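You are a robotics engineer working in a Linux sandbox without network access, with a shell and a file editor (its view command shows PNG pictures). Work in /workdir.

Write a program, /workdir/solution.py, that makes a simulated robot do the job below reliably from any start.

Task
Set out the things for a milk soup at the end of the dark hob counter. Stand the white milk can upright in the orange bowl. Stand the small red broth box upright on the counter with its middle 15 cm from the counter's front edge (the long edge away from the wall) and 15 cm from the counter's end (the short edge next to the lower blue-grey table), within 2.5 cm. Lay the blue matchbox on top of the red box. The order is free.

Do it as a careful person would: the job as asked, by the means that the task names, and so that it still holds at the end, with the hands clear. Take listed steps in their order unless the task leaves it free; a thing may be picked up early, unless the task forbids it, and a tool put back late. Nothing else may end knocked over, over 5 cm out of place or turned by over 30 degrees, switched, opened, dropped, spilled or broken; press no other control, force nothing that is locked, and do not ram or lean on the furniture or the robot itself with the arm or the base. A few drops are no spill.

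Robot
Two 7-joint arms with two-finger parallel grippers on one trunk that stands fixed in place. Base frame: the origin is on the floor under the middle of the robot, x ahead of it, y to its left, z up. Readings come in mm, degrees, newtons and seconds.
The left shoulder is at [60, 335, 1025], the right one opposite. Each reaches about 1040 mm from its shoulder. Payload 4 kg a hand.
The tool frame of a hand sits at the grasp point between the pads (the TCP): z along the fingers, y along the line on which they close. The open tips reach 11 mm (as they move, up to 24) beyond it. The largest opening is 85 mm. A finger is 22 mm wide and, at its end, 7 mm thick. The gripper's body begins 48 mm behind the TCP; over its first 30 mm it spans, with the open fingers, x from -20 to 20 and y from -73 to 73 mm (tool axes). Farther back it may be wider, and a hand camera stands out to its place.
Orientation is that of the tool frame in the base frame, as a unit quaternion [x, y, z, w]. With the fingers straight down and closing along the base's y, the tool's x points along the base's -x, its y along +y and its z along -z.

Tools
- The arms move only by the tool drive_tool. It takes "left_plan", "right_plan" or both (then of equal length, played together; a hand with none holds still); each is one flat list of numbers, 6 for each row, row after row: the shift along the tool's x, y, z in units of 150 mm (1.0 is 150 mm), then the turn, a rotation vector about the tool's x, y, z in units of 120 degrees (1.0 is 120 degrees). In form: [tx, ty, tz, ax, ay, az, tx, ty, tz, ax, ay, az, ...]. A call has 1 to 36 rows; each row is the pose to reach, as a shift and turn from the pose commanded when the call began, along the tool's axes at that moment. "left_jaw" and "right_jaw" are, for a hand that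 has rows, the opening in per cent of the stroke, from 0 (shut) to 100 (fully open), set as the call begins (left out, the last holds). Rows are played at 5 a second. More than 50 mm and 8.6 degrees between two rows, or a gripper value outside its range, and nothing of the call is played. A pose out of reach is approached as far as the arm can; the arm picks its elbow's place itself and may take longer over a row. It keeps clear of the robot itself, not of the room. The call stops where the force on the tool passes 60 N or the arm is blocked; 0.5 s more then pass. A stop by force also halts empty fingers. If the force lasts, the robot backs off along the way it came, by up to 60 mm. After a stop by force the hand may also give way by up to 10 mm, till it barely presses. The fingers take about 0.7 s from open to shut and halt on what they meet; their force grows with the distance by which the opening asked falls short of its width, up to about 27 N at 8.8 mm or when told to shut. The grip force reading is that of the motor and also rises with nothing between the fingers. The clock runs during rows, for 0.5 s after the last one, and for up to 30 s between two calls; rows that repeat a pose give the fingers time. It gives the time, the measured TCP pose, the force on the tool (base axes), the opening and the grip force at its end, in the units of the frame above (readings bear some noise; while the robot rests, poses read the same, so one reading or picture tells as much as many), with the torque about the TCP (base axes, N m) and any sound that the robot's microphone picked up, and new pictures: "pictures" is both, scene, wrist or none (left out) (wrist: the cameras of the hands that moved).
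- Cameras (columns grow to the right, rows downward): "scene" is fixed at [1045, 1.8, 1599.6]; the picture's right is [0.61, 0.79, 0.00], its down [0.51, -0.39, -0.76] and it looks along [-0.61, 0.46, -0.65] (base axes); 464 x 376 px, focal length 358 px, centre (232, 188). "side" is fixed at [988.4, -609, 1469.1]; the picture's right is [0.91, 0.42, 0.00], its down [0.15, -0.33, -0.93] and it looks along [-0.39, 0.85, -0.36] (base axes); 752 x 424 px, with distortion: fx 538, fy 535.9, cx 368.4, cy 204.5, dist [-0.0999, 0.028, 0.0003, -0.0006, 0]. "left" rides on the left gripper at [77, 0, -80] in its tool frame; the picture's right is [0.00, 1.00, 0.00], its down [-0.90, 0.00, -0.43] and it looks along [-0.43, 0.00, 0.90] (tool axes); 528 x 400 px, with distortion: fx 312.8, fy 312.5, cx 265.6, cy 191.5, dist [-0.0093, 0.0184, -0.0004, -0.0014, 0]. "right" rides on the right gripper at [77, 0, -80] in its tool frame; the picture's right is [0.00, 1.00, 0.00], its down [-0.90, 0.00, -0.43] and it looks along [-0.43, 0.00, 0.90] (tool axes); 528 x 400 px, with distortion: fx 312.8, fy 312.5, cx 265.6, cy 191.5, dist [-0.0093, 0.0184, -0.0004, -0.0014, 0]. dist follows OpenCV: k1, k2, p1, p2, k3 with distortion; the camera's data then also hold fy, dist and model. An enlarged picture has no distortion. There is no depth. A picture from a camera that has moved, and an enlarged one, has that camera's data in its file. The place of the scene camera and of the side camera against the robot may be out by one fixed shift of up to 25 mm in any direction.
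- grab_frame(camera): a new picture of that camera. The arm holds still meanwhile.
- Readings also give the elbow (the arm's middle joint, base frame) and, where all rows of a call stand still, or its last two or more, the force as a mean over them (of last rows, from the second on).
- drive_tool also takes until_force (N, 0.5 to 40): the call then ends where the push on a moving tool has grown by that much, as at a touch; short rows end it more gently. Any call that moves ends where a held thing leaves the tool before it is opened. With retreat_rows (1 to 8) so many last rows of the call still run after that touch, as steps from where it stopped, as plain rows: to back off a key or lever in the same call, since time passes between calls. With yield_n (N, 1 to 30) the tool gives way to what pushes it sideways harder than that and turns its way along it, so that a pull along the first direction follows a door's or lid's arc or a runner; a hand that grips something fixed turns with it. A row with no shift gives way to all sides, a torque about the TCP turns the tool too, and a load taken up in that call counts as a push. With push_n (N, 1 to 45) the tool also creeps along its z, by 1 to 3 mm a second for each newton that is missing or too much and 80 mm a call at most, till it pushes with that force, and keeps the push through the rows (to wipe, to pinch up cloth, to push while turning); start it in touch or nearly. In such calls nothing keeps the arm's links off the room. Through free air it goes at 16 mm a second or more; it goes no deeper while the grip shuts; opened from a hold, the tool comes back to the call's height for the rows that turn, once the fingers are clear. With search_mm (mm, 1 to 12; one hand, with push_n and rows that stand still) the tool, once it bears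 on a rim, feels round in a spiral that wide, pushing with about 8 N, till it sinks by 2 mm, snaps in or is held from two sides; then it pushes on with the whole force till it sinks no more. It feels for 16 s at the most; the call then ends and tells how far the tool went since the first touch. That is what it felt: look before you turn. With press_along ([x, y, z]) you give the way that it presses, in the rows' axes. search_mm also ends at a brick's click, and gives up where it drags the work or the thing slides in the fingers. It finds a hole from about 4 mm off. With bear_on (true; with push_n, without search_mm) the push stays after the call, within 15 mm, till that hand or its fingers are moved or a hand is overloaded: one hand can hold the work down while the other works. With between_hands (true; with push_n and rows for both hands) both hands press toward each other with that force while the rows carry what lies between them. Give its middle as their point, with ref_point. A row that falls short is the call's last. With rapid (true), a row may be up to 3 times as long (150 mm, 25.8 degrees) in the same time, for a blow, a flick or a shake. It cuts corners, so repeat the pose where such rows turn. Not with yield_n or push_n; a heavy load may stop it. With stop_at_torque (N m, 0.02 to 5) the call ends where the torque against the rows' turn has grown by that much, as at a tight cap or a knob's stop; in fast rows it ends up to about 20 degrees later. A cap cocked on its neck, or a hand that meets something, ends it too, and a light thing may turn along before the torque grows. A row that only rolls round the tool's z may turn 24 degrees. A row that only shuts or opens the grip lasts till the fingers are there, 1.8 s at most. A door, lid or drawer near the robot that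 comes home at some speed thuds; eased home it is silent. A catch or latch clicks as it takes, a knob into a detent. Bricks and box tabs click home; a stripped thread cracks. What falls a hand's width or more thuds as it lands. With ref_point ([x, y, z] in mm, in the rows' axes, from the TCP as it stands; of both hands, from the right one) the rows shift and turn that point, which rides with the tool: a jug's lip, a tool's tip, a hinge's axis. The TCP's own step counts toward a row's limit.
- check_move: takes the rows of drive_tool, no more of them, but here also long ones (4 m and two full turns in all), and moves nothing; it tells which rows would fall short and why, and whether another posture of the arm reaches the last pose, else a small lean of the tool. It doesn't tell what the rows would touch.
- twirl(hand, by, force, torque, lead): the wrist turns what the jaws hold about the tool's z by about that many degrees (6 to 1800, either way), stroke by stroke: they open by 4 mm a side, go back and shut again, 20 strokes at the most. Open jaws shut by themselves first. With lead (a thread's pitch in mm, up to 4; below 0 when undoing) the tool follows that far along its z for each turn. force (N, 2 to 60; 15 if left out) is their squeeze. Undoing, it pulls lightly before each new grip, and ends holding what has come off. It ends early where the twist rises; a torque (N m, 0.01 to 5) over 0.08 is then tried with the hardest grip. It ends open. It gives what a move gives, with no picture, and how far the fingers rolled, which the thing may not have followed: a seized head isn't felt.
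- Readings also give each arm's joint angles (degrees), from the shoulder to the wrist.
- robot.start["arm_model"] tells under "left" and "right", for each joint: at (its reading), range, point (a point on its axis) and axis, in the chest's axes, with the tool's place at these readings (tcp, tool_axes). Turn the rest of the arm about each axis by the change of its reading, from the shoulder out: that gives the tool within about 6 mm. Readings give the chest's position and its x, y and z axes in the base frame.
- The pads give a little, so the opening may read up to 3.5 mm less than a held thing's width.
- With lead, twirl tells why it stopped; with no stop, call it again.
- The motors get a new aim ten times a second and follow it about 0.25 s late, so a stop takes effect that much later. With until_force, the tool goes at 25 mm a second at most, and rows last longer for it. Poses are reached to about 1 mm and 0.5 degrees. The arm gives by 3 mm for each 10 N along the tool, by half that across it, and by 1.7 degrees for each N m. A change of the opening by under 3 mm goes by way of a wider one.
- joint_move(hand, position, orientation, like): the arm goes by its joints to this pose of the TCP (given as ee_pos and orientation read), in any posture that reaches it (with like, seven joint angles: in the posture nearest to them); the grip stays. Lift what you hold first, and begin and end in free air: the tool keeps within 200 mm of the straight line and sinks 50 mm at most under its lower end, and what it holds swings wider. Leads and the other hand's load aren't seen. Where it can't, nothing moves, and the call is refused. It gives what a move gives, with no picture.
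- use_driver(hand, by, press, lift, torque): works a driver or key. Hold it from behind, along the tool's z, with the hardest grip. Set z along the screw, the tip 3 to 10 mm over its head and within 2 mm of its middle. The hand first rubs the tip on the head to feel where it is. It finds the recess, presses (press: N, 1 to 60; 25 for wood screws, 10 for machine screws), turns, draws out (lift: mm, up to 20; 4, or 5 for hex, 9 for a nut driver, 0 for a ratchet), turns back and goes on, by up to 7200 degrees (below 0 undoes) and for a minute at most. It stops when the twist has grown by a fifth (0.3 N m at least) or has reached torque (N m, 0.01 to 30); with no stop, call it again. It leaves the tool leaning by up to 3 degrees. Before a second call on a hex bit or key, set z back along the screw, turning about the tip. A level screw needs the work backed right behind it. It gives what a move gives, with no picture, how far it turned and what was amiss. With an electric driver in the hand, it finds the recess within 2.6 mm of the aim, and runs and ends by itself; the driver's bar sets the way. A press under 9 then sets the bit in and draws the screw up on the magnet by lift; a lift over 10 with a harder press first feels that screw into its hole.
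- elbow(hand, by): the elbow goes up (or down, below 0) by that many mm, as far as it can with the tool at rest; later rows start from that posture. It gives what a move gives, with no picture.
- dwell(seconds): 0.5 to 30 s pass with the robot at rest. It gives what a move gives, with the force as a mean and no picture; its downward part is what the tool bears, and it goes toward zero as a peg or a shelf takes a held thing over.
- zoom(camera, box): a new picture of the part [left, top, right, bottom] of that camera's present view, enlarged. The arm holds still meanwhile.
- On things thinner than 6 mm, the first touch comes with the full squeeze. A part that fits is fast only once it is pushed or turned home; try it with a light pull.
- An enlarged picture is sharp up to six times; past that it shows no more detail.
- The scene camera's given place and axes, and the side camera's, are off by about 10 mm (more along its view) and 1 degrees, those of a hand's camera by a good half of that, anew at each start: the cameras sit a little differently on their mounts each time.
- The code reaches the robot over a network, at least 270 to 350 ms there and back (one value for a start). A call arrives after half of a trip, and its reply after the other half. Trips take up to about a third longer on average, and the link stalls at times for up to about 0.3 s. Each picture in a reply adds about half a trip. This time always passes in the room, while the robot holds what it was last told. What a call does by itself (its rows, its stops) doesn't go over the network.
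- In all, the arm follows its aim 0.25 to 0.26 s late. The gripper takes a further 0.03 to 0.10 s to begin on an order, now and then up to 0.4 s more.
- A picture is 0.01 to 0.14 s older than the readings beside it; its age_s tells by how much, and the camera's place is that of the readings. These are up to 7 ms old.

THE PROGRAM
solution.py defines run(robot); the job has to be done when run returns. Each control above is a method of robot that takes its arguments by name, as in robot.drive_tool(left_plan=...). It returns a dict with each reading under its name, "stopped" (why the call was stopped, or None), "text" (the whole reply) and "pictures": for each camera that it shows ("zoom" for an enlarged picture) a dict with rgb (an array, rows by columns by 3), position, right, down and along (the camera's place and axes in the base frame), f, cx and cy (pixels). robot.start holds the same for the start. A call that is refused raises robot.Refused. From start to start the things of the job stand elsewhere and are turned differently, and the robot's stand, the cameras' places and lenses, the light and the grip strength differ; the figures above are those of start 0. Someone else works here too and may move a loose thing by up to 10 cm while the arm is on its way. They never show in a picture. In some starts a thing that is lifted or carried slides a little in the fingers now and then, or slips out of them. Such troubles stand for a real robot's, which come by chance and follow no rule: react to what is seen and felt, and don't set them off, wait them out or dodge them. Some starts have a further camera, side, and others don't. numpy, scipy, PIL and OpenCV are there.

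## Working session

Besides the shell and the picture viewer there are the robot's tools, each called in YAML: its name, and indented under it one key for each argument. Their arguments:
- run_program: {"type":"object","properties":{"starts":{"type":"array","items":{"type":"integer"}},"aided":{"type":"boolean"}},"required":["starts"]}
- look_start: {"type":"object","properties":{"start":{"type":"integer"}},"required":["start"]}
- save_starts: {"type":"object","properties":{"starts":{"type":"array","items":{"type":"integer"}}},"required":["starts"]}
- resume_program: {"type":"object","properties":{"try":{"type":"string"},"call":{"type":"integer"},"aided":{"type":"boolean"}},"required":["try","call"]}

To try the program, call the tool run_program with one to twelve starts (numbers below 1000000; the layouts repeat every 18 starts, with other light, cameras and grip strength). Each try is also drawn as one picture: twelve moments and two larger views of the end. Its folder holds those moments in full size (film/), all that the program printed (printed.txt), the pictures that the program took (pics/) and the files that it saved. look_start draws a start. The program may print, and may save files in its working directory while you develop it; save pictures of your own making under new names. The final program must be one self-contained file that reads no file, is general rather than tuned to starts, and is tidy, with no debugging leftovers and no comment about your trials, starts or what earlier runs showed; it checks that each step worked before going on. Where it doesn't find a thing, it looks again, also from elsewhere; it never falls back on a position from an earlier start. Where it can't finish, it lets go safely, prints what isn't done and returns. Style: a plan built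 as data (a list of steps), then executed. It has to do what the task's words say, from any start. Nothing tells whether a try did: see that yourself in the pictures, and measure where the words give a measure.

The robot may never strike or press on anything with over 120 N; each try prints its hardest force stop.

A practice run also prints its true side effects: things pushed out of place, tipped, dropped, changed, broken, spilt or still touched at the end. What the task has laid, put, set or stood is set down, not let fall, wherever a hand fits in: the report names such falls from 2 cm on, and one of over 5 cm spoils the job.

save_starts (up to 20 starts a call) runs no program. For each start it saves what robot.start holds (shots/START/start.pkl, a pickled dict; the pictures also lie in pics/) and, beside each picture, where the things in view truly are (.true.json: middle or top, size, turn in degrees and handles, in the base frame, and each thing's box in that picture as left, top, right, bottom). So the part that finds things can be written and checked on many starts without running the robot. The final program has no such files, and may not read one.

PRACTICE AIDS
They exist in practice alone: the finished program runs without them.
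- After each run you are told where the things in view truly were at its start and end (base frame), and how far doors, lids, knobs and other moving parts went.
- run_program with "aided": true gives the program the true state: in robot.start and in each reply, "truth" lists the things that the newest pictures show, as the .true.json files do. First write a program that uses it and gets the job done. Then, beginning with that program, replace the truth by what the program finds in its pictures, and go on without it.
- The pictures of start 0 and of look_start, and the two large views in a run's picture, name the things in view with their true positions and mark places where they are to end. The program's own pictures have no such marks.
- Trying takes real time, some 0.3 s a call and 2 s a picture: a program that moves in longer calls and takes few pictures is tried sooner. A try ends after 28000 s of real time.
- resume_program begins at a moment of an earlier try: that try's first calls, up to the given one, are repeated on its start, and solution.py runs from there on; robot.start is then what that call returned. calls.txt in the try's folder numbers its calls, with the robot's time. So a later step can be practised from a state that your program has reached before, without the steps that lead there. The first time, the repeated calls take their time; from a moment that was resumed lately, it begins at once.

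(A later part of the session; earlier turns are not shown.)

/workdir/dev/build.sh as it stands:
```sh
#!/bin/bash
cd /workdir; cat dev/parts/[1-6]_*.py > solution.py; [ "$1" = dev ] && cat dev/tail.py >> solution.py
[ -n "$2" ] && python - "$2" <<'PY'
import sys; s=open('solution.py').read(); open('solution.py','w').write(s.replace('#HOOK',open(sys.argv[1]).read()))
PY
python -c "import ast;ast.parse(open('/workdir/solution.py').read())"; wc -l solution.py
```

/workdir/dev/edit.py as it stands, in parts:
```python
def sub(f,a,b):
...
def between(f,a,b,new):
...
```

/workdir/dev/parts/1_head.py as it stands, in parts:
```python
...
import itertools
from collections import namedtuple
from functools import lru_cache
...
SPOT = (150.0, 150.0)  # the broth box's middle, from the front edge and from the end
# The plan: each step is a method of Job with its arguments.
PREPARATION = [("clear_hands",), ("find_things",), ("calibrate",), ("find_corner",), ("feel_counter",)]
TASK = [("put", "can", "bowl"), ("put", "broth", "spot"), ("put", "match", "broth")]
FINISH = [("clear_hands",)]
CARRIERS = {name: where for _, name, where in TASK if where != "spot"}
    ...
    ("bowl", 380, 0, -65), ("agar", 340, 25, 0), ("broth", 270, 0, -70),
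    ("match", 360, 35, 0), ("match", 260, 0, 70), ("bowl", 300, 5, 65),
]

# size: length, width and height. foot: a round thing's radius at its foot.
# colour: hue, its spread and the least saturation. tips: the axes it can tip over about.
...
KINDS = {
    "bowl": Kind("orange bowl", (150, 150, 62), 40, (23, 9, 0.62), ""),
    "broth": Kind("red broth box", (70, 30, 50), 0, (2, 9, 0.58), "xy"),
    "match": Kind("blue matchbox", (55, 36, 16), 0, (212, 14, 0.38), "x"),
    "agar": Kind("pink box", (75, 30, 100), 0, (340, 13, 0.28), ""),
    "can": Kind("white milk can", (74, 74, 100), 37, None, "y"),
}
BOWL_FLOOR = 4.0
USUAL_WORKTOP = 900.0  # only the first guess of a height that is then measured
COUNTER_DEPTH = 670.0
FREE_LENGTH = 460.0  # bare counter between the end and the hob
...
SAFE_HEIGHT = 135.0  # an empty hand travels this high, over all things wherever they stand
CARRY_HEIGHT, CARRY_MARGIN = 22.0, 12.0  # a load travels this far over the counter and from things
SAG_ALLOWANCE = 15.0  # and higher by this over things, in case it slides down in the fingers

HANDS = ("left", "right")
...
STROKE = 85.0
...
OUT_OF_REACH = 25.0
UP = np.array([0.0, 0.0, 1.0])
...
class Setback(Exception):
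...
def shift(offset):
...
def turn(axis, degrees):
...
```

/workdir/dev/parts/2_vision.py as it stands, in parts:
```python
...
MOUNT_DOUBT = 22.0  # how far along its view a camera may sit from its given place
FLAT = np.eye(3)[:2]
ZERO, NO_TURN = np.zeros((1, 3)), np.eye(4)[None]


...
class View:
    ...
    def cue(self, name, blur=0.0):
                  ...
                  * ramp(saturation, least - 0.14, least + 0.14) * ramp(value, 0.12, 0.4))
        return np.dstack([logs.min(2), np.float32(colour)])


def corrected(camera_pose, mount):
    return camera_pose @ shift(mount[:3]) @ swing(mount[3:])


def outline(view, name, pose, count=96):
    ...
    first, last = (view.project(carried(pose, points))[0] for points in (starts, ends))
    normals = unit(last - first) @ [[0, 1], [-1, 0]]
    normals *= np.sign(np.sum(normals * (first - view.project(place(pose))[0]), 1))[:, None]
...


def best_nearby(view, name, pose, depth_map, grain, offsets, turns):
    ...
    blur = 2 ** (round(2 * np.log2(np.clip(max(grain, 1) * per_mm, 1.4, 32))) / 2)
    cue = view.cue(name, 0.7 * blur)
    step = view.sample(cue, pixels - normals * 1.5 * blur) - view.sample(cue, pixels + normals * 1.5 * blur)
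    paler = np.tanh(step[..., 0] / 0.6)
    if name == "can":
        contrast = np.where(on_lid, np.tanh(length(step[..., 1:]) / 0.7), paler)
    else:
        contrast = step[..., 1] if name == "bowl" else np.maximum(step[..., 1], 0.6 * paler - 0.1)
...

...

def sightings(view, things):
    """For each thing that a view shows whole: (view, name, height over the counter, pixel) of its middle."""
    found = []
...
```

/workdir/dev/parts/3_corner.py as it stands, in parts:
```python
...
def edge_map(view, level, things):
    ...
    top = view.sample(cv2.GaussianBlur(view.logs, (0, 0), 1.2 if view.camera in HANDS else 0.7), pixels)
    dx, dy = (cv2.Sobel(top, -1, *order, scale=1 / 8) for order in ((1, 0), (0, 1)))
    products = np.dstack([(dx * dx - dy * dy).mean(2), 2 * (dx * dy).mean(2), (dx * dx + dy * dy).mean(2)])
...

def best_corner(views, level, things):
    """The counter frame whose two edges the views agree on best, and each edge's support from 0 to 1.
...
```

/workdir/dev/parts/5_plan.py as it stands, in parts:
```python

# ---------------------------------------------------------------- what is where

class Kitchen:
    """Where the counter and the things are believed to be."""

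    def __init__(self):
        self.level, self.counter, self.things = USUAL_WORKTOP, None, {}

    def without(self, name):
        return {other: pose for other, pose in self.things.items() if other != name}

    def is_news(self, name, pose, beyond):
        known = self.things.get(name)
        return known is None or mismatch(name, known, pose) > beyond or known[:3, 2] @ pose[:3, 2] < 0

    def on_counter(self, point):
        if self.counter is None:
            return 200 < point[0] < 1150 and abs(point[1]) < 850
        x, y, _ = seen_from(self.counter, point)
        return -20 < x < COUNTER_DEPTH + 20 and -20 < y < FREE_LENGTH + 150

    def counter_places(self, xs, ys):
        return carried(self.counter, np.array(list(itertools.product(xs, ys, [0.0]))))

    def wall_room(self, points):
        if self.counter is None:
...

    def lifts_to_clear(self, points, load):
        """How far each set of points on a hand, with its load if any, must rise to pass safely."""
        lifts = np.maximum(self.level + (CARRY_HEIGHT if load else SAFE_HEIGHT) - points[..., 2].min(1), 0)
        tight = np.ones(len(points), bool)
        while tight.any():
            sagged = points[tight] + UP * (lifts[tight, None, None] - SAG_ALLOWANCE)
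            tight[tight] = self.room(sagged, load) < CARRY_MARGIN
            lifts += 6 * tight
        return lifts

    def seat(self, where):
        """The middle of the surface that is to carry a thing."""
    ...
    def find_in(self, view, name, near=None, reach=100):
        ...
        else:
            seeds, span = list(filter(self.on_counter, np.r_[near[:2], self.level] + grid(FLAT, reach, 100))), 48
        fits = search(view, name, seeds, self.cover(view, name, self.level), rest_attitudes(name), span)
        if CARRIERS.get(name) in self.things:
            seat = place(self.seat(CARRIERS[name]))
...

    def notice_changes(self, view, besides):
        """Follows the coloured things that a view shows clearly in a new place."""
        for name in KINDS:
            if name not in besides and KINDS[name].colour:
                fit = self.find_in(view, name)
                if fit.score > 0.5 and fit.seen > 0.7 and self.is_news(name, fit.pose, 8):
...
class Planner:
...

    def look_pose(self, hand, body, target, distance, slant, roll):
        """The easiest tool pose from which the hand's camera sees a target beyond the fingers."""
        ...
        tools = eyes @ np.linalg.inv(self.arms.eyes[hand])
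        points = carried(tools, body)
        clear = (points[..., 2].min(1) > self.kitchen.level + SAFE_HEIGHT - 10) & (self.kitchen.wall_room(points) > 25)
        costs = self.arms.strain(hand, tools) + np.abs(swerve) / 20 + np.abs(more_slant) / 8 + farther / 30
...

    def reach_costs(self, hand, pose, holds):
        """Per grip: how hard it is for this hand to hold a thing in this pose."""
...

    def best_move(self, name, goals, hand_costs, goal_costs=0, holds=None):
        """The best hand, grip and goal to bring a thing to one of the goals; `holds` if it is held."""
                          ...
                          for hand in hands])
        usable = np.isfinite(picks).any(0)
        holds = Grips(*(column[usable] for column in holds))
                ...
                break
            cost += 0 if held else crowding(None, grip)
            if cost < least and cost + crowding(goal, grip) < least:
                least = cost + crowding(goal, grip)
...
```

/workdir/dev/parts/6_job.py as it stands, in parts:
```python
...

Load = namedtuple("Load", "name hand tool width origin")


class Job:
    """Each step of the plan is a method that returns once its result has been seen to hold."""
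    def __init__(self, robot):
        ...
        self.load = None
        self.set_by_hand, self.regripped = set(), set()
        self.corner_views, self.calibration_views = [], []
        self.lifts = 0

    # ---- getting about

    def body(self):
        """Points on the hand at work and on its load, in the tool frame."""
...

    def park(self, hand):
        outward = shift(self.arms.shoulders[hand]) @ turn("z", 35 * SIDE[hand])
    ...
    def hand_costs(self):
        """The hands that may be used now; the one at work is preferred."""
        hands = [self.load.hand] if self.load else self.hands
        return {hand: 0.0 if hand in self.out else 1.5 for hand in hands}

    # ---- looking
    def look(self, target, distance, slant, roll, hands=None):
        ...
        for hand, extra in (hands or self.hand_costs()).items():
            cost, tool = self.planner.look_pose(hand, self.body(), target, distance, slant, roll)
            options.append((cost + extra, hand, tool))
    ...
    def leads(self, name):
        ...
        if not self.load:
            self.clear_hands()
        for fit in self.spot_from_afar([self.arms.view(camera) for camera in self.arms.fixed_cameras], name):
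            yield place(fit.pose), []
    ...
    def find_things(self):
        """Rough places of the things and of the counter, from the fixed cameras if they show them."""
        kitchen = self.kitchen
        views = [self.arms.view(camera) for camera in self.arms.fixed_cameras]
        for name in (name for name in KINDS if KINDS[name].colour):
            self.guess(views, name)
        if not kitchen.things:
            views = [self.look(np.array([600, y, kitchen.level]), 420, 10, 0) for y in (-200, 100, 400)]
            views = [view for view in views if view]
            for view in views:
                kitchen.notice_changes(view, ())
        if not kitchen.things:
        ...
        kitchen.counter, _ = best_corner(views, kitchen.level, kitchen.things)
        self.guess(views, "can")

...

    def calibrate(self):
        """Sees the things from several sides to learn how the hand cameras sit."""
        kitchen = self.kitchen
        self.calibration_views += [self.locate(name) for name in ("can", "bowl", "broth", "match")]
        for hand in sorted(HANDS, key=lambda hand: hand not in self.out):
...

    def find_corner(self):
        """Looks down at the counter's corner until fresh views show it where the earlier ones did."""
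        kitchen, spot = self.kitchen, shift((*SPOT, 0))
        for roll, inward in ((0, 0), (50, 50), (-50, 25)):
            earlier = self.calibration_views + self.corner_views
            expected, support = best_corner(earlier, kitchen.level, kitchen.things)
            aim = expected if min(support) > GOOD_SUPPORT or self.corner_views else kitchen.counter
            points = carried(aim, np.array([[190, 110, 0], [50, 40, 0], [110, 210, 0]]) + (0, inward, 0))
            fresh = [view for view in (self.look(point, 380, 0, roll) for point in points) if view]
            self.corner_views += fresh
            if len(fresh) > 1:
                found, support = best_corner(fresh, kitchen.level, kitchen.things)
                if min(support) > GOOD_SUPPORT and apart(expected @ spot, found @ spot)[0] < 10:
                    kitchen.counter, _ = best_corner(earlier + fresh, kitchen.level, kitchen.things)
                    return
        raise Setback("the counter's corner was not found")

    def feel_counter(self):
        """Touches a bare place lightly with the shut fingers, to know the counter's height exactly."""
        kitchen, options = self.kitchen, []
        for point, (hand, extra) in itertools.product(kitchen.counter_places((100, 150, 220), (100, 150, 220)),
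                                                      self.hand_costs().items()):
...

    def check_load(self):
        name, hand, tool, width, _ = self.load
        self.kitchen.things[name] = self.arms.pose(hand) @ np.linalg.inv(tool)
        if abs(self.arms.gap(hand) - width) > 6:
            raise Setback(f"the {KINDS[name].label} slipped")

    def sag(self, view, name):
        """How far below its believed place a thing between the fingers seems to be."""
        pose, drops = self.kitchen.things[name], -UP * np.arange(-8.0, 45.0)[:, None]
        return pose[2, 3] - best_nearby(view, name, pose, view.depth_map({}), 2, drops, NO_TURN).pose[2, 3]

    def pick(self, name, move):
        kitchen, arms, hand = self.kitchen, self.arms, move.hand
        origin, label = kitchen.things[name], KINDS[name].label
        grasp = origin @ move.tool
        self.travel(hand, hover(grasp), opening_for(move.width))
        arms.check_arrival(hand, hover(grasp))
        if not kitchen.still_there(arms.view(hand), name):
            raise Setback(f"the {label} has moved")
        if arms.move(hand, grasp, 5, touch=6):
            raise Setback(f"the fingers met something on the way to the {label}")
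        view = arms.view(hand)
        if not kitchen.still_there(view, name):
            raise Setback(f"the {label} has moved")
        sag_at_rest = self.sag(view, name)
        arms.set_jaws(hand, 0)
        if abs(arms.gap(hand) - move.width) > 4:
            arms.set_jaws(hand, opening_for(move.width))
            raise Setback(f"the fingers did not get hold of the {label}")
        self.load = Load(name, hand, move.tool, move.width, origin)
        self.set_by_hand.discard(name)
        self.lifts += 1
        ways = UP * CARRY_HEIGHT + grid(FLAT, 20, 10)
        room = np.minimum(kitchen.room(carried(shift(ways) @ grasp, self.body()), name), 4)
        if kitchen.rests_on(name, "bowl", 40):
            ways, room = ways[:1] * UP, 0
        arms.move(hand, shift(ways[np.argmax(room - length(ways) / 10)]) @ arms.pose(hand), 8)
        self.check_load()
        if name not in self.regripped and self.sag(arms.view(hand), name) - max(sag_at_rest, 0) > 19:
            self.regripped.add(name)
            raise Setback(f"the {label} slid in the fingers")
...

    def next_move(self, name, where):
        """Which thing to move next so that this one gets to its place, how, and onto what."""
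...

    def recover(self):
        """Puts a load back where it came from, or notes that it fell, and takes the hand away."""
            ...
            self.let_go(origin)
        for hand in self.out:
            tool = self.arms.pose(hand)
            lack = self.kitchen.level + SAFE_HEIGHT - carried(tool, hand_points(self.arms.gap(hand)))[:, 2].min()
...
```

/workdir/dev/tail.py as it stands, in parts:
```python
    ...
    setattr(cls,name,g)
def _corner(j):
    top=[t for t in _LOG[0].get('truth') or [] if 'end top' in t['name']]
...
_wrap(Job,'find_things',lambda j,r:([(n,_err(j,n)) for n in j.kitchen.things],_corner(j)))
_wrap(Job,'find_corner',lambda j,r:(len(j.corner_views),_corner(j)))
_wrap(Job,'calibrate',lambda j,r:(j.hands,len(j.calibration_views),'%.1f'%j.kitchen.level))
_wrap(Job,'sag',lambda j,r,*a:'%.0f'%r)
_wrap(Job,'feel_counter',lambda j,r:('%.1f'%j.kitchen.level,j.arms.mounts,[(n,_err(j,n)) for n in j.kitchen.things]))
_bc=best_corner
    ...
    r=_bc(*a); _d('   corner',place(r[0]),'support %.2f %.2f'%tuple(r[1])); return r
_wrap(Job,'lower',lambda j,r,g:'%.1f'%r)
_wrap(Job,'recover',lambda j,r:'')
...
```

```bash
cd /workdir/dev; cp -r parts parts_v2; cat edit.py; cat test_fits.py; python - <<'E'
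from edit import *
sub('2_vision.py','''    cue = view.cue(name, 0.7 * blur)
    step = view.sample(cue, pixels - normals * 1.5 * blur) - view.sample(cue, pixels + normals * 1.5 * blur)
    paler = np.tanh(step[..., 0] / 0.6)
    if name == "can":
        contrast = np.where(on_lid, np.tanh(length(step[..., 1:]) / 0.7), paler)
''','''    cue, outward = view.cue(name, 0.7 * blur), normals * 1.5 * blur
    step = view.sample(cue, pixels - outward) - view.sample(cue, pixels + outward)
    paler = np.tanh(step[..., 0] / 0.6)
    if name == "can":  # the shiny lid may be lighter or darker than what lies behind it
        onward = outward @ QUARTER_TURN
        mottle = view.sample(cue, pixels - onward) - view.sample(cue, pixels + onward)
        contrast = np.where(on_lid, np.tanh((length(step[..., 1:]) - length(mottle[..., 1:])) / 0.6), paler)
''')
sub('2_vision.py','''unit(last - first) @ [[0, 1], [-1, 0]]''','''unit(last - first) @ QUARTER_TURN''')
sub('2_vision.py','''FLAT = np.eye(3)[:2]
''','''FLAT = np.eye(3)[:2]
QUARTER_TURN = np.array([[0, 1], [-1, 0]])
''')
E
time python test_still.py can
```

```text
def sub(f,a,b):
    s=open('/workdir/dev/parts/'+f).read(); assert s.count(a)==1,(f,a,s.count(a)); open('/workdir/dev/parts/'+f,'w').write(s.replace(a,b))
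def between(f,a,b,new):
    s=open('/workdir/dev/parts/'+f).read(); i=s.index(a); j=s.index(b,i); open('/workdir/dev/parts/'+f,'w').write(s[:i]+new+s[j:])
import sys; sys.path.insert(0,'/workdir/dev')
import show
from show import *
N={'can':'evaporated milk can','bowl':'melamine bowl','broth':'broth cube box','match':'safety match box','agar':'agar powder box'}
name=sys.argv[1]
if len(sys.argv)>3: KINDS[name]=KINDS[name]._replace(colour=eval(sys.argv[3]))
R=[]
for d in sorted(glob.glob('runs/'+sys.argv[2]+'_*')):
    L=load(d[5:]); T=None
    for i,r in enumerate(L):
        cur=[t for t in r.get('truth') or [] if t['name']==N[name]]
        if not (cur and i and r.get('pictures') and 'locate' in r['stack'] and 'put' in r['stack'] or cur and i and r.get('pictures') and r['stack'][-4:-2]==['g','locate']): continue
        T=cur[0]; j,v=state(L,i)
        if v.camera not in HANDS or not v.mounts: continue
        p,dep=v.project(np.array(T['centre'],float))
        if abs(p[0]-264)>70 or abs(p[1]-130)>60: continue
        f=j.kitchen.find_in(v,name,np.array(T['centre']))
        if f.pose is None: print(d,i,'none'); continue
        e=length(place(f.pose)-T['centre']); flip=abs(f.pose[2,2]-np.cos(np.radians(T['tilt'])))>.5
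        R.append((f.match,e))
        if e>4 or f.match<.55 or flip: print(d[5:],i,'err %.1f match %.2f seen %.2f z %.1f tilt %d'%(e,f.match,f.seen,f.pose[2,2],T['tilt']))
R=np.array(R); print(sys.argv[1:],len(R),'match pct',np.percentile(R[:,0],[0,5,25,50]).round(2),'err pct',np.percentile(R[:,1],[50,90,100]).round(1))
('can', 'high', 'gone') 11 accepted 0 at known [-0.11 -0.08  0.01  0.08  0.08] refined [0.06 0.07 0.16 0.23 0.25] moved by [ 3.35  3.74 10.31 25.32 28.09]
('can', 'high', 'shifted') 104 accepted 0 at known [-0.14 -0.09  0.    0.17  0.25] refined [-0.02  0.02  0.12  0.93  0.98] moved by [ 0.75  3.06 16.09 31.22 36.43]
('can', 'high', 'there') 60 accepted 60 at known [0.67 0.76 0.9  0.96 0.99] refined [0.66 0.82 0.93 0.98 0.99] moved by [0.   0.25 1.09 2.62 4.51]
('can', 'low', 'gone') 4 accepted 0 at known [0.03 0.04 0.1  0.16 0.17] refined [0.17 0.19 0.29 0.34 0.35] moved by [ 6.95  7.3   9.78 12.   12.31]
('can', 'low', 'there') 60 accepted 60 at known [0.65 0.72 0.85 0.93 0.94] refined [0.72 0.77 0.93 0.98 0.99] moved by [0.25 0.35 1.59 5.04 6.8 ]
real	1m20.667s
user	1m20.201s
sys	0m0.558s
```

```bash
cd /workdir/dev; python - <<'E'
from edit import *
# ---- head
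sub('1_head.py','''PREPARATION = [("clear_hands",), ("find_things",), ("calibrate",), ("find_corner",), ("feel_counter",)]
''','''PREPARATION = [("clear_hands",), ("find_things",), ("calibrate",), ("find_corner",),
               ("locate", "can"), ("feel_counter",)]
''')
sub('1_head.py','''SAG_ALLOWANCE = 15.0  # and higher by this over things, in case it slides down in the fingers
''','''SAG_SHARE = 0.4  # and over things higher by this share of its height, in case it slides in the fingers
REGRIP_SLIDE, REGRIPS = 12.0, 2  # after a longer slide a thing is set down and gripped anew, so many times
''')
# ---- vision
sub('2_vision.py','''def corrected(camera_pose, mount):
''','''def edge_directions(logs, blur, faint):
    """Per pixel: the direction of the edge there, with its angle doubled; short where the edge is faint."""
    dx, dy = (cv2.Sobel(logs, -1, *order, scale=1 / 8) for order in ((1, 0), (0, 1)))
    products = np.dstack([(dx * dx - dy * dy).mean(2), 2 * (dx * dy).mean(2), (dx * dx + dy * dy).mean(2)])
    products = cv2.GaussianBlur(products, (0, 0), blur)
    return products[..., :2] / (products[..., 2:] + faint ** 2)


def corrected(camera_pose, mount):
''')
sub('2_vision.py','''        return np.dstack([logs.min(2), np.float32(colour)])
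''','''        return np.dstack([logs.min(2), np.float32(colour)])

    def edges(self, blur):
        logs = cv2.GaussianBlur(self.logs, (0, 0), blur)
        return edge_directions(logs, blur / 2, 0.05 / blur) * self.inside[..., None]
''')
sub('2_vision.py','''def sightings(view, things):
''','''class Marks:
    """The edges that a thing shows as it is gripped, by which it is followed if it slides in the fingers."""

    BLURS = (4.0, 2.5, 1.4)

    def __init__(self, view, name, pose, depth_map):
        points = np.reshape(np.meshgrid(*(np.arange(-half, half + 0.1) for half in half_size(name))), (3, -1)).T
        points = points[np.abs(distance_to(name, np.eye(4), points) + 0.3) < 0.6]
        facing = distance_to(name, np.eye(4), points + 4 * unit(seen_from(pose, place(view.pose)) - points)) > 0.2
        pixels, depth = view.project(carried(pose, points[facing])[None])
        shown = view.sample(depth_map, pixels, cv2.INTER_NEAREST)[0] > depth[0] - 4
        edges = [view.sample(view.edges(blur), pixels)[0] for blur in self.BLURS]
        sharpest = np.sort(np.argsort(-length(edges[-1]) * shown)[:max(int(0.3 * shown.sum()), 1)])
        chosen = sharpest[::len(sharpest) // 400 + 1]
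        self.points, self.edges = points[facing][chosen], [edge[chosen] for edge in edges]

    def slide(self, view, pose, tool):
        """How far the thing has slid from this pose, which it can only do along the pads."""
        across = tool[:3, 1]
        ways = np.array([-UP, np.cross(UP, across), across])
        images = [view.edges(blur) for blur in self.BLURS]

        def moved(changes):
            return shift(place(tool) + changes[:, :3] @ ways) @ turn(across, changes[:, 3]) @ shift(-place(tool)) @ pose

        def scores(changes, stage):
            found = view.sample(images[stage], view.project(carried(moved(changes), self.points))[0])
            agreement = np.sum(found * self.edges[stage], (1, 2)) / (np.sum(self.edges[stage] ** 2) + 1e-6)
            return agreement - np.abs(changes) @ (0.001, 0.002, 0.002, 0.002)

        changes = np.array(list(itertools.product(range(-6, 55, 3), np.arange(-9, 10, 1.5), [0], range(-14, 15, 7))))
        fits = []
        for change in changes[np.argsort(-scores(changes, 0))[:8]]:
            for stage, scale in ((1, 1), (1, 1), (1, 1), (2, 0.5), (2, 0.5)):
                nearby = change + grid(np.diag([1.5, 0.7, 0.5, 2.5]) * scale, 1, 1)
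                change = nearby[scores(nearby, stage).argmax()]
            fits.append(change)
        fits = np.array(fits)
        return place(moved(fits)[scores(fits, 2).argmax()]) - place(pose)


def sightings(view, things):
''')
# ---- corner
between('3_corner.py','''    dx, dy = (cv2.Sobel''','''def best_corner''','''    return np.moveaxis(edge_directions(top, 0.8, 0.03), 2, 0) * seen, seen


''')
# ---- plan
sub('5_plan.py','''        lifts = np.maximum(self.level + (CARRY_HEIGHT if load else SAFE_HEIGHT) - points[..., 2].min(1), 0)
        tight = np.ones(len(points), bool)
        while tight.any():
            sagged = points[tight] + UP * (lifts[tight, None, None] - SAG_ALLOWANCE)
            tight[tight] = self.room(sagged, load) < CARRY_MARGIN
            lifts += 6 * tight
''','''        height, sag = (CARRY_HEIGHT, SAG_SHARE * KINDS[load].size[2]) if load else (SAFE_HEIGHT, 0)
        lifts = np.maximum(self.level + height - points[..., 2].min(1), 0)
        tight = np.ones(len(points), bool)
        while tight.any():
            lifted = points[tight] + UP * lifts[tight, None, None]
            tight[tight] = np.minimum(self.room(lifted, load), self.room(lifted - UP * sag, load)) < CARRY_MARGIN
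            lifts += 6 * tight
''')
sub('5_plan.py','''    def on_counter(self, point):
        if self.counter is None:
            return 200 < point[0] < 1150 and abs(point[1]) < 850
        x, y, _ = seen_from(self.counter, point)
        return -20 < x < COUNTER_DEPTH + 20 and -20 < y < FREE_LENGTH + 150
''','''    def on_counter(self, point, onto_hob=150):
        if self.counter is None:
            return 200 < point[0] < 1150 and abs(point[1]) < 850
        x, y, _ = seen_from(self.counter, point)
        return -20 < x < COUNTER_DEPTH + 20 and -20 < y < FREE_LENGTH + onto_hob
''')
sub('5_plan.py','''        else:
            seeds, span = list(filter(self.on_counter, np.r_[near[:2], self.level] + grid(FLAT, reach, 100))), 48
''','''        else:  # the can is known by its round outline alone, so the hob with its rings is left out
            seeds = np.r_[near[:2], self.level] + grid(FLAT, reach, 100)
            seeds, span = [seed for seed in seeds if self.on_counter(seed, onto_hob=0)], 48
''')
between('5_plan.py','''    def best_move(self''','''        usable = np.isfinite(picks)''','''    def best_move(self, name, goals, hand_costs, goal_costs=0):
        """The best hand, grip and goal to bring a thing to one of the goals."""
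        start, holds, hands = self.kitchen.things[name], grips(name), list(hand_costs)
        picks = np.array([hand_costs[hand] + holds.cost + self.reach_costs(hand, start, holds) for hand in hands])
''')
sub('5_plan.py','''            cost += 0 if held else crowding(None, grip)
''','''            cost += crowding(None, grip)
''')
E
grep -n "route\|self.load" parts/5_plan.py parts/6_job.py | head -60
```

```text
parts/5_plan.py:206:    def route(self, hand, goal, body, load=None):
parts/6_job.py:15:        self.load = None
parts/6_job.py:24:        if not self.load:
parts/6_job.py:26:        thing = carried(np.linalg.inv(self.load.tool), skin(self.load.name))
parts/6_job.py:27:        return np.vstack([hand_points(self.load.width), thing])
parts/6_job.py:31:            if other != hand or not self.load and self.arms.winding(hand) > 1:
parts/6_job.py:34:        path = self.planner.route(hand, goal, self.body(), self.load and self.load.name)
parts/6_job.py:35:        self.arms.drive(hand, path, 20 if self.load else 38, opening=opening, settle=3)
parts/6_job.py:36:        if self.load:
parts/6_job.py:42:        self.arms.drive(hand, self.planner.route(hand, goal, self.body()), 38)
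parts/6_job.py:53:        hands = [self.load.hand] if self.load else self.hands
parts/6_job.py:67:        self.travel(hand, tool, None if self.load else STROKE)
parts/6_job.py:81:        if not self.load:
parts/6_job.py:106:                kitchen.notice_changes(view, (name, self.load and self.load.name))
parts/6_job.py:199:        name, hand, tool, width, _ = self.load
parts/6_job.py:227:        self.load = Load(name, hand, move.tool, move.width, origin)
parts/6_job.py:242:        name, hand, tool, _, _ = self.load
parts/6_job.py:250:        hand, end = self.load.hand, goal @ self.load.tool
parts/6_job.py:256:        raise Setback(f"nothing took the weight of the {KINDS[self.load.name].label}")
parts/6_job.py:259:        name, hand, _, width, _ = self.load
parts/6_job.py:260:        self.load, self.kitchen.things[name] = None, goal
parts/6_job.py:319:        if self.load and self.arms.gap(self.load.hand) < 10:
parts/6_job.py:320:            name, hand = self.load.name, self.load.hand
parts/6_job.py:321:            self.load = None
parts/6_job.py:324:        if self.load:
parts/6_job.py:325:            origin = self.load.origin
parts/6_job.py:327:                if length((place(self.kitchen.things[self.load.name]) - place(origin))[:2]) > 8:
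```

```bash
cd /workdir/dev; python - <<'E'
from edit import *
sub('1_head.py','''    ("match", 360, 35, 0), ("match", 260, 0, 70), ("bowl", 300, 5, 65),
]
''','''    ("match", 360, 35, 0), ("match", 260, 0, 70), ("bowl", 300, 5, 65),
]
CORNER_LOOKS = [(190, 130), (50, 70), (120, 10)]  # places on the counter to look down at
''')
sub('1_head.py','''REGRIP_SLIDE, REGRIPS = 12.0, 2  # after a longer slide a thing is set down and gripped anew, so many times
''','''LONG_SLIDE = 12.0  # after a longer one it is set down and gripped anew
FRESH_STARTS = 3  # how often a thing's carry is broken off on such grounds
''')
sub('5_plan.py','''

# ---------------------------------------------------------------- what is where

''','''

# ---------------------------------------------------------------- what is where

class Load:
    """A thing in a hand. `tool` is the tool's pose in the thing's frame; it leaves `grip` if the thing slides."""

    def __init__(self, name, move, marks, refuge):
        self.name, self.hand, self.width, self.marks = name, move.hand, move.width, marks
        self.grip = self.tool = move.tool
        self.refuge = refuge  # a pose in which it can safely be set down
        self.label, self.sag = KINDS[name].label, SAG_SHARE * KINDS[name].size[2]

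    def points(self, tools):
        return carried(tools @ np.linalg.inv(self.tool), skin(self.name))


def body(tools, load=None):
    """Points on a hand in these poses and on its load."""
    if not load:
        return carried(tools, hand_points(int(STROKE)))
    return np.concatenate([carried(tools, hand_points(load.width)), load.points(tools)], -2)


''')
between('5_plan.py','''    def lifts_to_clear''','''    def seat''','''    def lifts_to_clear(self, tools, load):
        """How far a hand in each of these poses, with its load if any, must rise to pass safely."""
        points = body(tools, load)
        lifts = np.maximum(self.level + (CARRY_HEIGHT if load else SAFE_HEIGHT) - points[..., 2].min(1), 0)
        if load:
            points = np.hstack([points, load.points(tools) - UP * load.sag])
        tight = np.ones(len(points), bool)
        while tight.any():
            tight[tight] = self.room(points[tight] + UP * lifts[tight, None, None], load and load.name) < CARRY_MARGIN
            lifts += 6 * tight
        return lifts

''')
sub('5_plan.py','def look_pose(self, hand, body, target','def look_pose(self, hand, target')
sub('5_plan.py','''        points = carried(tools, body)
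''','''        points = body(tools)
''')
between('5_plan.py','''    def route(self''','''    def reach_costs''','''    def route(self, hand, goal, load=None):
        """A path to a goal: over all things when empty; with a load low, around them and to just above the goal."""
        line, kitchen = self.arms.line(hand, goal), self.kitchen
        bow = np.outer(np.sin(np.linspace(0, np.pi, len(line))), unit(np.cross(UP, line[-1, :3] - line[0, :3])))
        options = []
        for detour in (0, -60, 60, -120, 120, -180, 180):
            path = line + np.c_[bow * detour, np.zeros((len(line), 4))]
            if load:
                path[:, 2] = line[:, 2].min()
            lifts = ndimage.maximum_filter1d(kitchen.lifts_to_clear(from_state(path), load), 3)
            path[:, 2] += lifts
            cost = abs(detour) / 8 + lifts.mean() + 3 * self.arms.strain(hand, from_state(path)).max()
            cost += 10 * max(0, 10 - kitchen.wall_room(body(from_state(path), load)).min())
            if load:
                cost += 3 * max(0, 70 - seen_from(kitchen.counter, path[:, :3])[:, :2].min())
            options.append((cost, path))
            if cost < 10:
                break
        path = np.vstack([line[:1], min(options, key=lambda option: option[0])[1], line[-1:]])
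        if load:
            path[-1, 2] = min(path[-2, 2], path[-1, 2] + load.sag + 8)
        return path

    def stopover(self, load, goal):
        """The last place on the way to a goal where a load could be set down, if there is one."""
        kitchen, name = self.kitchen, load.name
        for point in np.linspace(place(goal), place(kitchen.things[name]), 25):
            pose = resting(name, shift(point) @ attitude(goal), kitchen.level)
            tool = pose @ load.tool
            if (kitchen.room(load.points(tool), name) > 30 and self.crowding(name, tool, load.width) < 1
                    and self.arms.strain(load.hand, tool) < OUT_OF_REACH):
                return pose
        return None

''')
# ---- job
sub('6_job.py','''Load = namedtuple("Load", "name hand tool width origin")


''','')
sub('6_job.py','''        self.set_by_hand, self.regripped = set(), set()
        self.corner_views, self.calibration_views = [], []
        self.lifts = 0
''','''        self.set_by_hand, self.fresh_starts, self.lifts = set(), Counter(), 0
        self.calibration_views, self.dice = [], np.random.default_rng(0)
''')
sub('1_head.py','from collections import namedtuple','from collections import Counter, namedtuple')
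between('6_job.py','''    def body(self):''','''    def park''','''    def travel(self, hand, goal, opening):
        for other in self.out[:]:
            if other != hand or self.arms.winding(hand) > 1:
                self.park(other)
        self.out = [hand]
        self.arms.drive(hand, self.planner.route(hand, goal), 38, opening=opening, settle=3)

''')
sub('6_job.py','self.planner.route(hand, goal, self.body()), 38)','self.planner.route(hand, goal), 38)')
sub('6_job.py','''        """The hands that may be used now; the one at work is preferred."""
        hands = [self.load.hand] if self.load else self.hands
        return {hand: 0.0 if hand in self.out else 1.5 for hand in hands}
''','''        """The hands that may be used; the one at work is preferred."""
        return {hand: 0.0 if hand in self.out else 1.5 for hand in self.hands}
''')
sub('6_job.py','look_pose(hand, self.body(), target','look_pose(hand, target')
sub('6_job.py','None if self.load else STROKE','STROKE')
sub('6_job.py','''        if not self.load:
            self.clear_hands()
''','''        self.clear_hands()
''')
sub('6_job.py','''kitchen.notice_changes(view, (name, self.load and self.load.name))''','''kitchen.notice_changes(view, besides=name)''')
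sub('6_job.py','''            for view in views:
                kitchen.notice_changes(view, ())''','''            for view in views:
                kitchen.notice_changes(view)''')
sub('6_job.py','''                    kitchen.notice_changes(view, ())''','''                    kitchen.notice_changes(view)''')
sub('5_plan.py','''    def notice_changes(self, view, besides):
        """Follows the coloured things that a view shows clearly in a new place."""
        for name in KINDS:
            if name not in besides and KINDS[name].colour:
''','''    def notice_changes(self, view, besides=None):
        """Follows the coloured things that a view shows clearly in a new place."""
        for name in COLOURED:
            if name != besides:
''')
sub('1_head.py','''BOWL_FLOOR = 4.0
''','''COLOURED = [name for name in KINDS if KINDS[name].colour]
BOWL_FLOOR = 4.0
''')
sub('6_job.py','''        """Rough places of the things and of the counter, from the fixed cameras if they show them."""''','''        """Rough places of the coloured things and of the counter, from the fixed cameras if they show them."""''')
sub('6_job.py','''        for name in (name for name in KINDS if KINDS[name].colour):
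            self.guess(views, name)
''','''        for name in COLOURED:
            for fit in self.spot_from_afar(views, name)[:1]:
                kitchen.things[name] = resting(name, shift(place(fit.pose)), kitchen.level)
''')
between('6_job.py','''        self.guess(views, "can")''','''    def calibrate''','''
''')
sub('6_job.py','''for name in ("can", "bowl", "broth", "match")]''','''for name in ("bowl", "broth", "match")]''')
between('6_job.py','''    def find_corner(self):''','''    def feel_counter''','''    def find_corner(self):
        """Looks down at the counter's corner until fresh views show it where the earlier ones did.

        No look is repeated, since two views from one place would agree on edges at any height.
        """
        kitchen, spot, earlier = self.kitchen, shift((*SPOT, 0)), list(self.calibration_views)
        for repeat in range(3):
            expected, support = best_corner(earlier, kitchen.level, kitchen.things)
            aim = expected if min(support) > GOOD_SUPPORT or repeat else kitchen.counter
            points = carried(aim, np.c_[CORNER_LOOKS + self.dice.uniform(-25, 25, (3, 2)), np.zeros(3)])
            roll = self.dice.uniform(-25, 25) * repeat
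            fresh = [view for view in (self.look(point, 380, 0, roll) for point in points) if view]
            earlier += fresh
            if len(fresh) > 1:
                found, support = best_corner(fresh, kitchen.level, kitchen.things)
                if min(support) > GOOD_SUPPORT and apart(expected @ spot, found @ spot)[0] < 10:
                    kitchen.counter, _ = best_corner(earlier, kitchen.level, kitchen.things)
                    return
        raise Setback("the counter's corner was not found")

''')
between('6_job.py','''    def check_load(self):''','''    def next_move''','''    def check_load(self):
        load = self.load
        self.kitchen.things[load.name] = self.arms.pose(load.hand) @ np.linalg.inv(load.tool)
        if abs(self.arms.gap(load.hand) - load.width) > 6:
            raise Setback(f"the {load.label} slipped")

    def watch_load(self):
        """Takes a view of the load, notes if it has slid down in the fingers, and gives that view."""
        self.check_load()
        load = self.load
        view, tool = self.arms.view(load.hand), self.arms.pose(load.hand)
        gripped = tool @ np.linalg.inv(load.grip)
        slide = load.marks.slide(view, gripped, tool)
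        load.tool = np.linalg.inv(shift(slide) @ gripped) @ tool if slide[2] < -4 else load.grip
        self.check_load()
        return view

    def start_afresh(self, reason):
        """Breaks off a carry, unless that has been done too often with this thing."""
        self.fresh_starts[self.load.name] += 1
        if self.fresh_starts[self.load.name] <= FRESH_STARTS:
            raise Setback(reason)

    def check_grip(self):
        if apart(self.load.tool, self.load.grip)[0] > LONG_SLIDE:
            self.start_afresh(f"the {self.load.label} slid in the fingers")

    def pick(self, name, move):
        """Grips a thing and lifts it just off its ground; gives the hand camera's view."""
        kitchen, arms, hand = self.kitchen, self.arms, move.hand
        origin, label = kitchen.things[name], KINDS[name].label
        grasp = origin @ move.tool
        self.travel(hand, hover(grasp), opening_for(move.width))
        arms.check_arrival(hand, hover(grasp))
        if not kitchen.still_there(arms.view(hand), name):
            raise Setback(f"the {label} has moved")
        if arms.move(hand, grasp, 5, touch=6):
            raise Setback(f"the fingers met something on the way to the {label}")
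        if not kitchen.still_there(arms.view(hand), name):
            raise Setback(f"the {label} has moved")
        arms.set_jaws(hand, 0)
        if abs(arms.gap(hand) - move.width) > 4:
            arms.set_jaws(hand, opening_for(move.width))
            raise Setback(f"the fingers did not get hold of the {label}")
        view, gripped = arms.view(hand), arms.pose(hand) @ np.linalg.inv(move.tool)
        self.load = Load(name, move, Marks(view, name, gripped, kitchen.cover(view, name, kitchen.level)), origin)
        self.set_by_hand.discard(name)
        self.lifts += 1
        ways = UP * CARRY_HEIGHT + grid(FLAT, 0 if kitchen.rests_on(name, "bowl", 40) else 20, 10)
        room = np.minimum(kitchen.room(body(shift(ways) @ grasp, self.load), name), 4)
        arms.move(hand, shift(ways[np.argmax(room - length(ways) / 10)]) @ arms.pose(hand), 8)
        view = self.watch_load()
        self.check_grip()
        return view

    def bring_over(self, goal):
        """Carries the load to straight above a goal; gives the hand camera's view."""
        hand = self.load.hand
        path = self.planner.route(hand, goal @ self.load.tool, self.load)
        self.arms.drive(hand, path, 20, settle=3)
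        self.arms.check_arrival(hand, from_state(path[-1]))
        return self.watch_load()

    def lower(self, goal):
        """Lowers the load until it bears on something, which must be what is to carry it."""
        load, end = self.load, goal @ self.load.tool
        for height, step in ((10, 4.5), ((goal @ load.grip - end)[2, 3] - 9, 1.5)):
            touched = self.arms.move(load.hand, shift(UP * height) @ end, step, touch=3, settle=0)
            self.check_load()
            if touched:
                break
        else:
            raise Setback(f"nothing took the weight of the {load.label}")
        self.watch_load()
        early = (self.kitchen.things[load.name] - goal)[2, 3]
        if early > 14:
            raise Setback(f"the {load.label} met something {early:.0f} mm too high")

    def let_go(self, goal):
        load, self.load = self.load, None
        self.kitchen.things[load.name] = goal
        self.arms.set_jaws(load.hand, opening_for(load.width))
        self.arms.move(load.hand, hover(self.arms.pose(load.hand)), 12, settle=0)

    def load_onto(self, name, move, carrier):
        """Brings a thing over its carrier, after a last look at both from beside it, where a fall is short."""
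        kitchen, gone = self.kitchen, f"the {KINDS[carrier].label} has moved"
        before = self.spot_from_afar([self.arms.view("scene")], carrier)
        view = self.pick(name, move)
        stopover = self.planner.stopover(self.load, move.goal)
        if stopover is not None:
            view = self.bring_over(stopover)
            self.load.refuge = stopover
            self.check_grip()
        after = self.spot_from_afar([self.arms.view("scene")], carrier)
        shifted = any(new.match > 0.45 and apart(old.pose, new.pose)[0] > 30 for old in before for new in after)
        if shifted or not kitchen.still_there(view, carrier):
            self.start_afresh(gone)
        if not kitchen.still_there(self.bring_over(move.goal), carrier):
            self.start_afresh(gone)

    def transfer(self, name, move, where):
        """Picks a thing up and sets it down at the move's goal."""
        self.planner.failed += [self.kitchen.things[name] @ move.tool, move.goal @ move.tool]
        if where in KINDS:
            self.load_onto(name, move, where)
        else:
            self.pick(name, move)
            self.bring_over(move.goal)
        self.lower(move.goal)
        self.let_go(move.goal)
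        self.set_by_hand.add(name)
        self.planner.failed.clear()

''')
between('6_job.py','''    def recover(self):''','''        for hand in self.out:
            tool''','''    def straight_below(self):
        name = self.load.name
        below = shift(place(self.arms.pose(self.load.hand))) @ attitude(self.kitchen.things[name])
        return resting(name, below, self.kitchen.level)

    def still_loaded(self):
        """Whether a hand holds something; if that has fallen, notes where to look for it."""
        if self.load and self.arms.gap(self.load.hand) < 10:
            self.kitchen.things[self.load.name], self.load = self.straight_below(), None
        return bool(self.load)

    def recover(self):
        """Sets down what a hand may hold, in its refuge or else where it is, and takes the hand away."""
        for action in (lambda _: self.watch_load(), self.bring_over, self.lower, self.let_go):
            if self.still_loaded():
                try:
                    action(self.load.refuge)
                except Setback as trouble:
                    print("While setting it down:", trouble)
                    if action == self.bring_over:
                        self.load.refuge = self.straight_below()
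''')
E
grep -n "def cover" -A5 parts/5_plan.py; sed -n '/def recover/,$p' parts/6_job.py
```

```text
113:    def cover(self, view, name, level):
114-        """A view's depth map of all that can hide a thing that rests on this level."""
115-        return view.depth_map({other: pose for other, pose in self.without(name).items()
116-                               if pose[2, 3] + half_height(other, pose) > level + 5})
117-
118-    def find_in(self, view, name, near=None, reach=100):
    def recover(self):
        """Sets down what a hand may hold, in its refuge or else where it is, and takes the hand away."""
        for action in (lambda _: self.watch_load(), self.bring_over, self.lower, self.let_go):
            if self.still_loaded():
                try:
                    action(self.load.refuge)
                except Setback as trouble:
                    print("While setting it down:", trouble)
                    if action == self.bring_over:
                        self.load.refuge = self.straight_below()
        for hand in self.out:
            tool = self.arms.pose(hand)
            lack = self.kitchen.level + SAFE_HEIGHT - carried(tool, hand_points(self.arms.gap(hand)))[:, 2].min()
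            if lack > 0:
                self.arms.drive(hand, self.arms.line(hand, shift(UP * lack) @ tool), 12)
        self.clear_hands()

    def attempt(self, step, *arguments):
        """Does one step, starting it afresh after a setback; tells whether it worked."""
        for number in range(TRIES):
            try:
                if number:
                    self.recover()
                getattr(self, step)(*arguments)
                return True
            except Setback as trouble:
                print(f"Setback in {' '.join((step, *arguments))}: {trouble}")
        try:
            self.recover()
        except Setback as trouble:
            print("While letting go:", trouble)
        return False


def run(robot):
    job, undone = Job(robot), []
    if not all(job.attempt(*step) for step in PREPARATION):
        undone += TASK
    for _ in range(ROUNDS):  # the round in which nothing has to be lifted is the final check
        lifts = job.lifts
        for step in (step for step in TASK if step not in undone):
            lacks_carrier = any(step[2] == earlier[1] for earlier in undone)
            if lacks_carrier or not job.attempt(*step):
                undone.append(step)
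        if job.lifts == lifts:
            break
    undone += [step for step in FINISH if not job.attempt(*step)]
    for step in undone:
        print("Not done:", *step)
    if not undone:
        print("Done: the can stands in the bowl, the broth box on its spot and the matchbox lies on top.")
```

```bash
cd /workdir/dev; python - <<'E'
from edit import *
between('6_job.py','''    def straight_below(self):''','''        for hand in self.out:
            tool''','''    def straight_below(self):
        """The pose in which the load would rest on the counter under the hand."""
        load = self.load
        middle = place(self.arms.pose(load.hand) @ np.linalg.inv(load.tool))
        return resting(load.name, shift(middle) @ attitude(self.kitchen.things[load.name]), self.kitchen.level)

    def still_loaded(self):
        """Whether a hand holds something; if that has fallen, notes where to look for it."""
        if self.load and self.arms.gap(self.load.hand) < 10:
            self.kitchen.things[self.load.name], self.load = self.straight_below(), None
        return bool(self.load)

    def recover(self):
        """Sets down what a hand may hold, in its refuge or else where it is, and takes the hand away."""
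        if self.still_loaded() and length((self.straight_below() - self.load.refuge)[:2, 3]) > 8:
            try:
                self.bring_over(self.load.refuge)
            except Setback as trouble:
                print("While taking it back:", trouble)
                self.load.refuge = self.straight_below()
        if self.still_loaded():
            try:
                self.lower(self.load.refuge)
            except Setback as trouble:
                print("While setting it down:", trouble)
            self.let_go(self.load.refuge)
''')
s=open('tail.py').read()
s=s.replace("_wrap(Job,'sag',lambda j,r,*a:'%.0f'%r)\n","_wrap(Job,'watch_load',lambda j,r:(j.load.name,'slid %.0f'%apart(j.load.tool,j.load.grip)[0],_err(j,j.load.name)))\n_wrap(Planner,'stopover',lambda j,r,l,g:r if r is None else '%.0f from goal, %.0f from start'%(length((r-g)[:2,3]),length((r-j.kitchen.things[l.name])[:2,3])))\n")
s=s.replace("_wrap(Job,'lower',lambda j,r,g:'%.1f'%r)","_wrap(Job,'lower',lambda j,r,g:'%.1f'%(j.kitchen.things[j.load.name]-g)[2,3])")
s=s.replace("(len(j.corner_views),_corner(j))","_corner(j)")
open('tail.py','w').write(s)
E
./build.sh dev; cd ..; python -m pyflakes solution.py 2>/dev/null; awk 'length>120' dev/parts/*.py; cat dev/outs.sh; cat dev/test_guess.py
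```

```text
1563 solution.py
#!/bin/bash
cd /workdir; for d in runs/$1_*; do echo "== $d"; grep -v -e 'locate.*err \[ *-\?[0-3]\.[0-9]* *-\? *[0-3]\.[0-9]* *-\?[01]\.[0-9]* *\] up1.0/0' -e find_things -e '  corner' $d/out.txt | sed 's/array//g; s/up1.0\/0//g; s/cpu[0-9].*//; s/{.left.*})\?,//' | cut -c1-200 | awk '/ sag /{s=s" "$4; next} {if(s!=""){print "      sag" s; s=""} print}'; done
import sys; sys.path.insert(0,'/workdir/dev')
from show import *
N={'can':'evaporated milk can','bowl':'melamine bowl','broth':'broth cube box','match':'safety match box','agar':'agar powder box'}
for d in sorted(glob.glob('runs/'+sys.argv[1]+'_*')):
    L=load(d[5:]); I=[i for i,r in enumerate(L) if i and r.get('pictures') and 'find_things' in r['stack']]
    T={}
    for r in L[:60]:
        for t in r.get('truth') or []: T.setdefault(t['name'],t)
    j=Job(Fake(L)); V={state(L,i)[1].camera:state(L,i)[1] for i in I}; j.arms.view=V.get; j.find_things()
    print(d[5:].ljust(14),len(V),' '.join('%s %s'%(n,'%3.0f'%length(place(j.kitchen.things[n])-T[N[n]]['centre']) if n in j.kitchen.things and N[n] in T else '---') for n in KINDS),flush=True)
```

```bash
cd /workdir/dev; cat > hook_slide.py <<'E'
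import os as _os
_S=int(_os.getcwd().split('start')[-1]); _MODE=_S//1000
_SL={31:('can',0,33),32:('can',1,33),33:('broth',0,20),34:('match',1,6),35:('can',1,20)}.get(_MODE); _bo=Job.bring_over; _CNT=Counter()
def _bring(self,goal):
    global _SL
    L=self.load; a=self.arms; h=L.hand
    high=abs(underside(L.name,goal)-self.kitchen.level)>2
    if _SL and L.name==_SL[0] and high==bool(_SL[1]):
        d=_SL[2]; _SL=None; top=a.pose(h)
        a.move(h,shift(-UP*30)@top,3,touch=3); a.set_jaws(h,opening_for(L.width)); a.move(h,shift(UP*d)@a.pose(h),5); a.set_jaws(h,0); _d('---- slid on purpose',L.name,d,a.gap(h))
        if high: a.move(h,shift(UP*15)@a.pose(h),5)
    return _bo(self,goal)
Job.bring_over=_bring
_tr=Job.transfer; _MV={36:'bowl',37:'broth'}.get(_MODE); _sfa=Job.spot_from_afar
def _transfer(self,name,move,where):
    global _MV
    if where==_MV:
        _MV=None; k=self.kitchen; ds=turn('z',range(0,360,30))[:,:3,0]*55
        d=max(ds,key=lambda d:k.room(carried(shift(d)@k.things[where],skin(where)),where))
        k.things[where]=shift(d)@k.things[where]; move=move._replace(goal=shift(d)@move.goal); _d('---- carrier belief shifted',d)
    return _tr(self,name,move,where)
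Job.transfer=_transfer
E
./build.sh dev dev/hook_slide.py
```

```text
1585 solution.py
```

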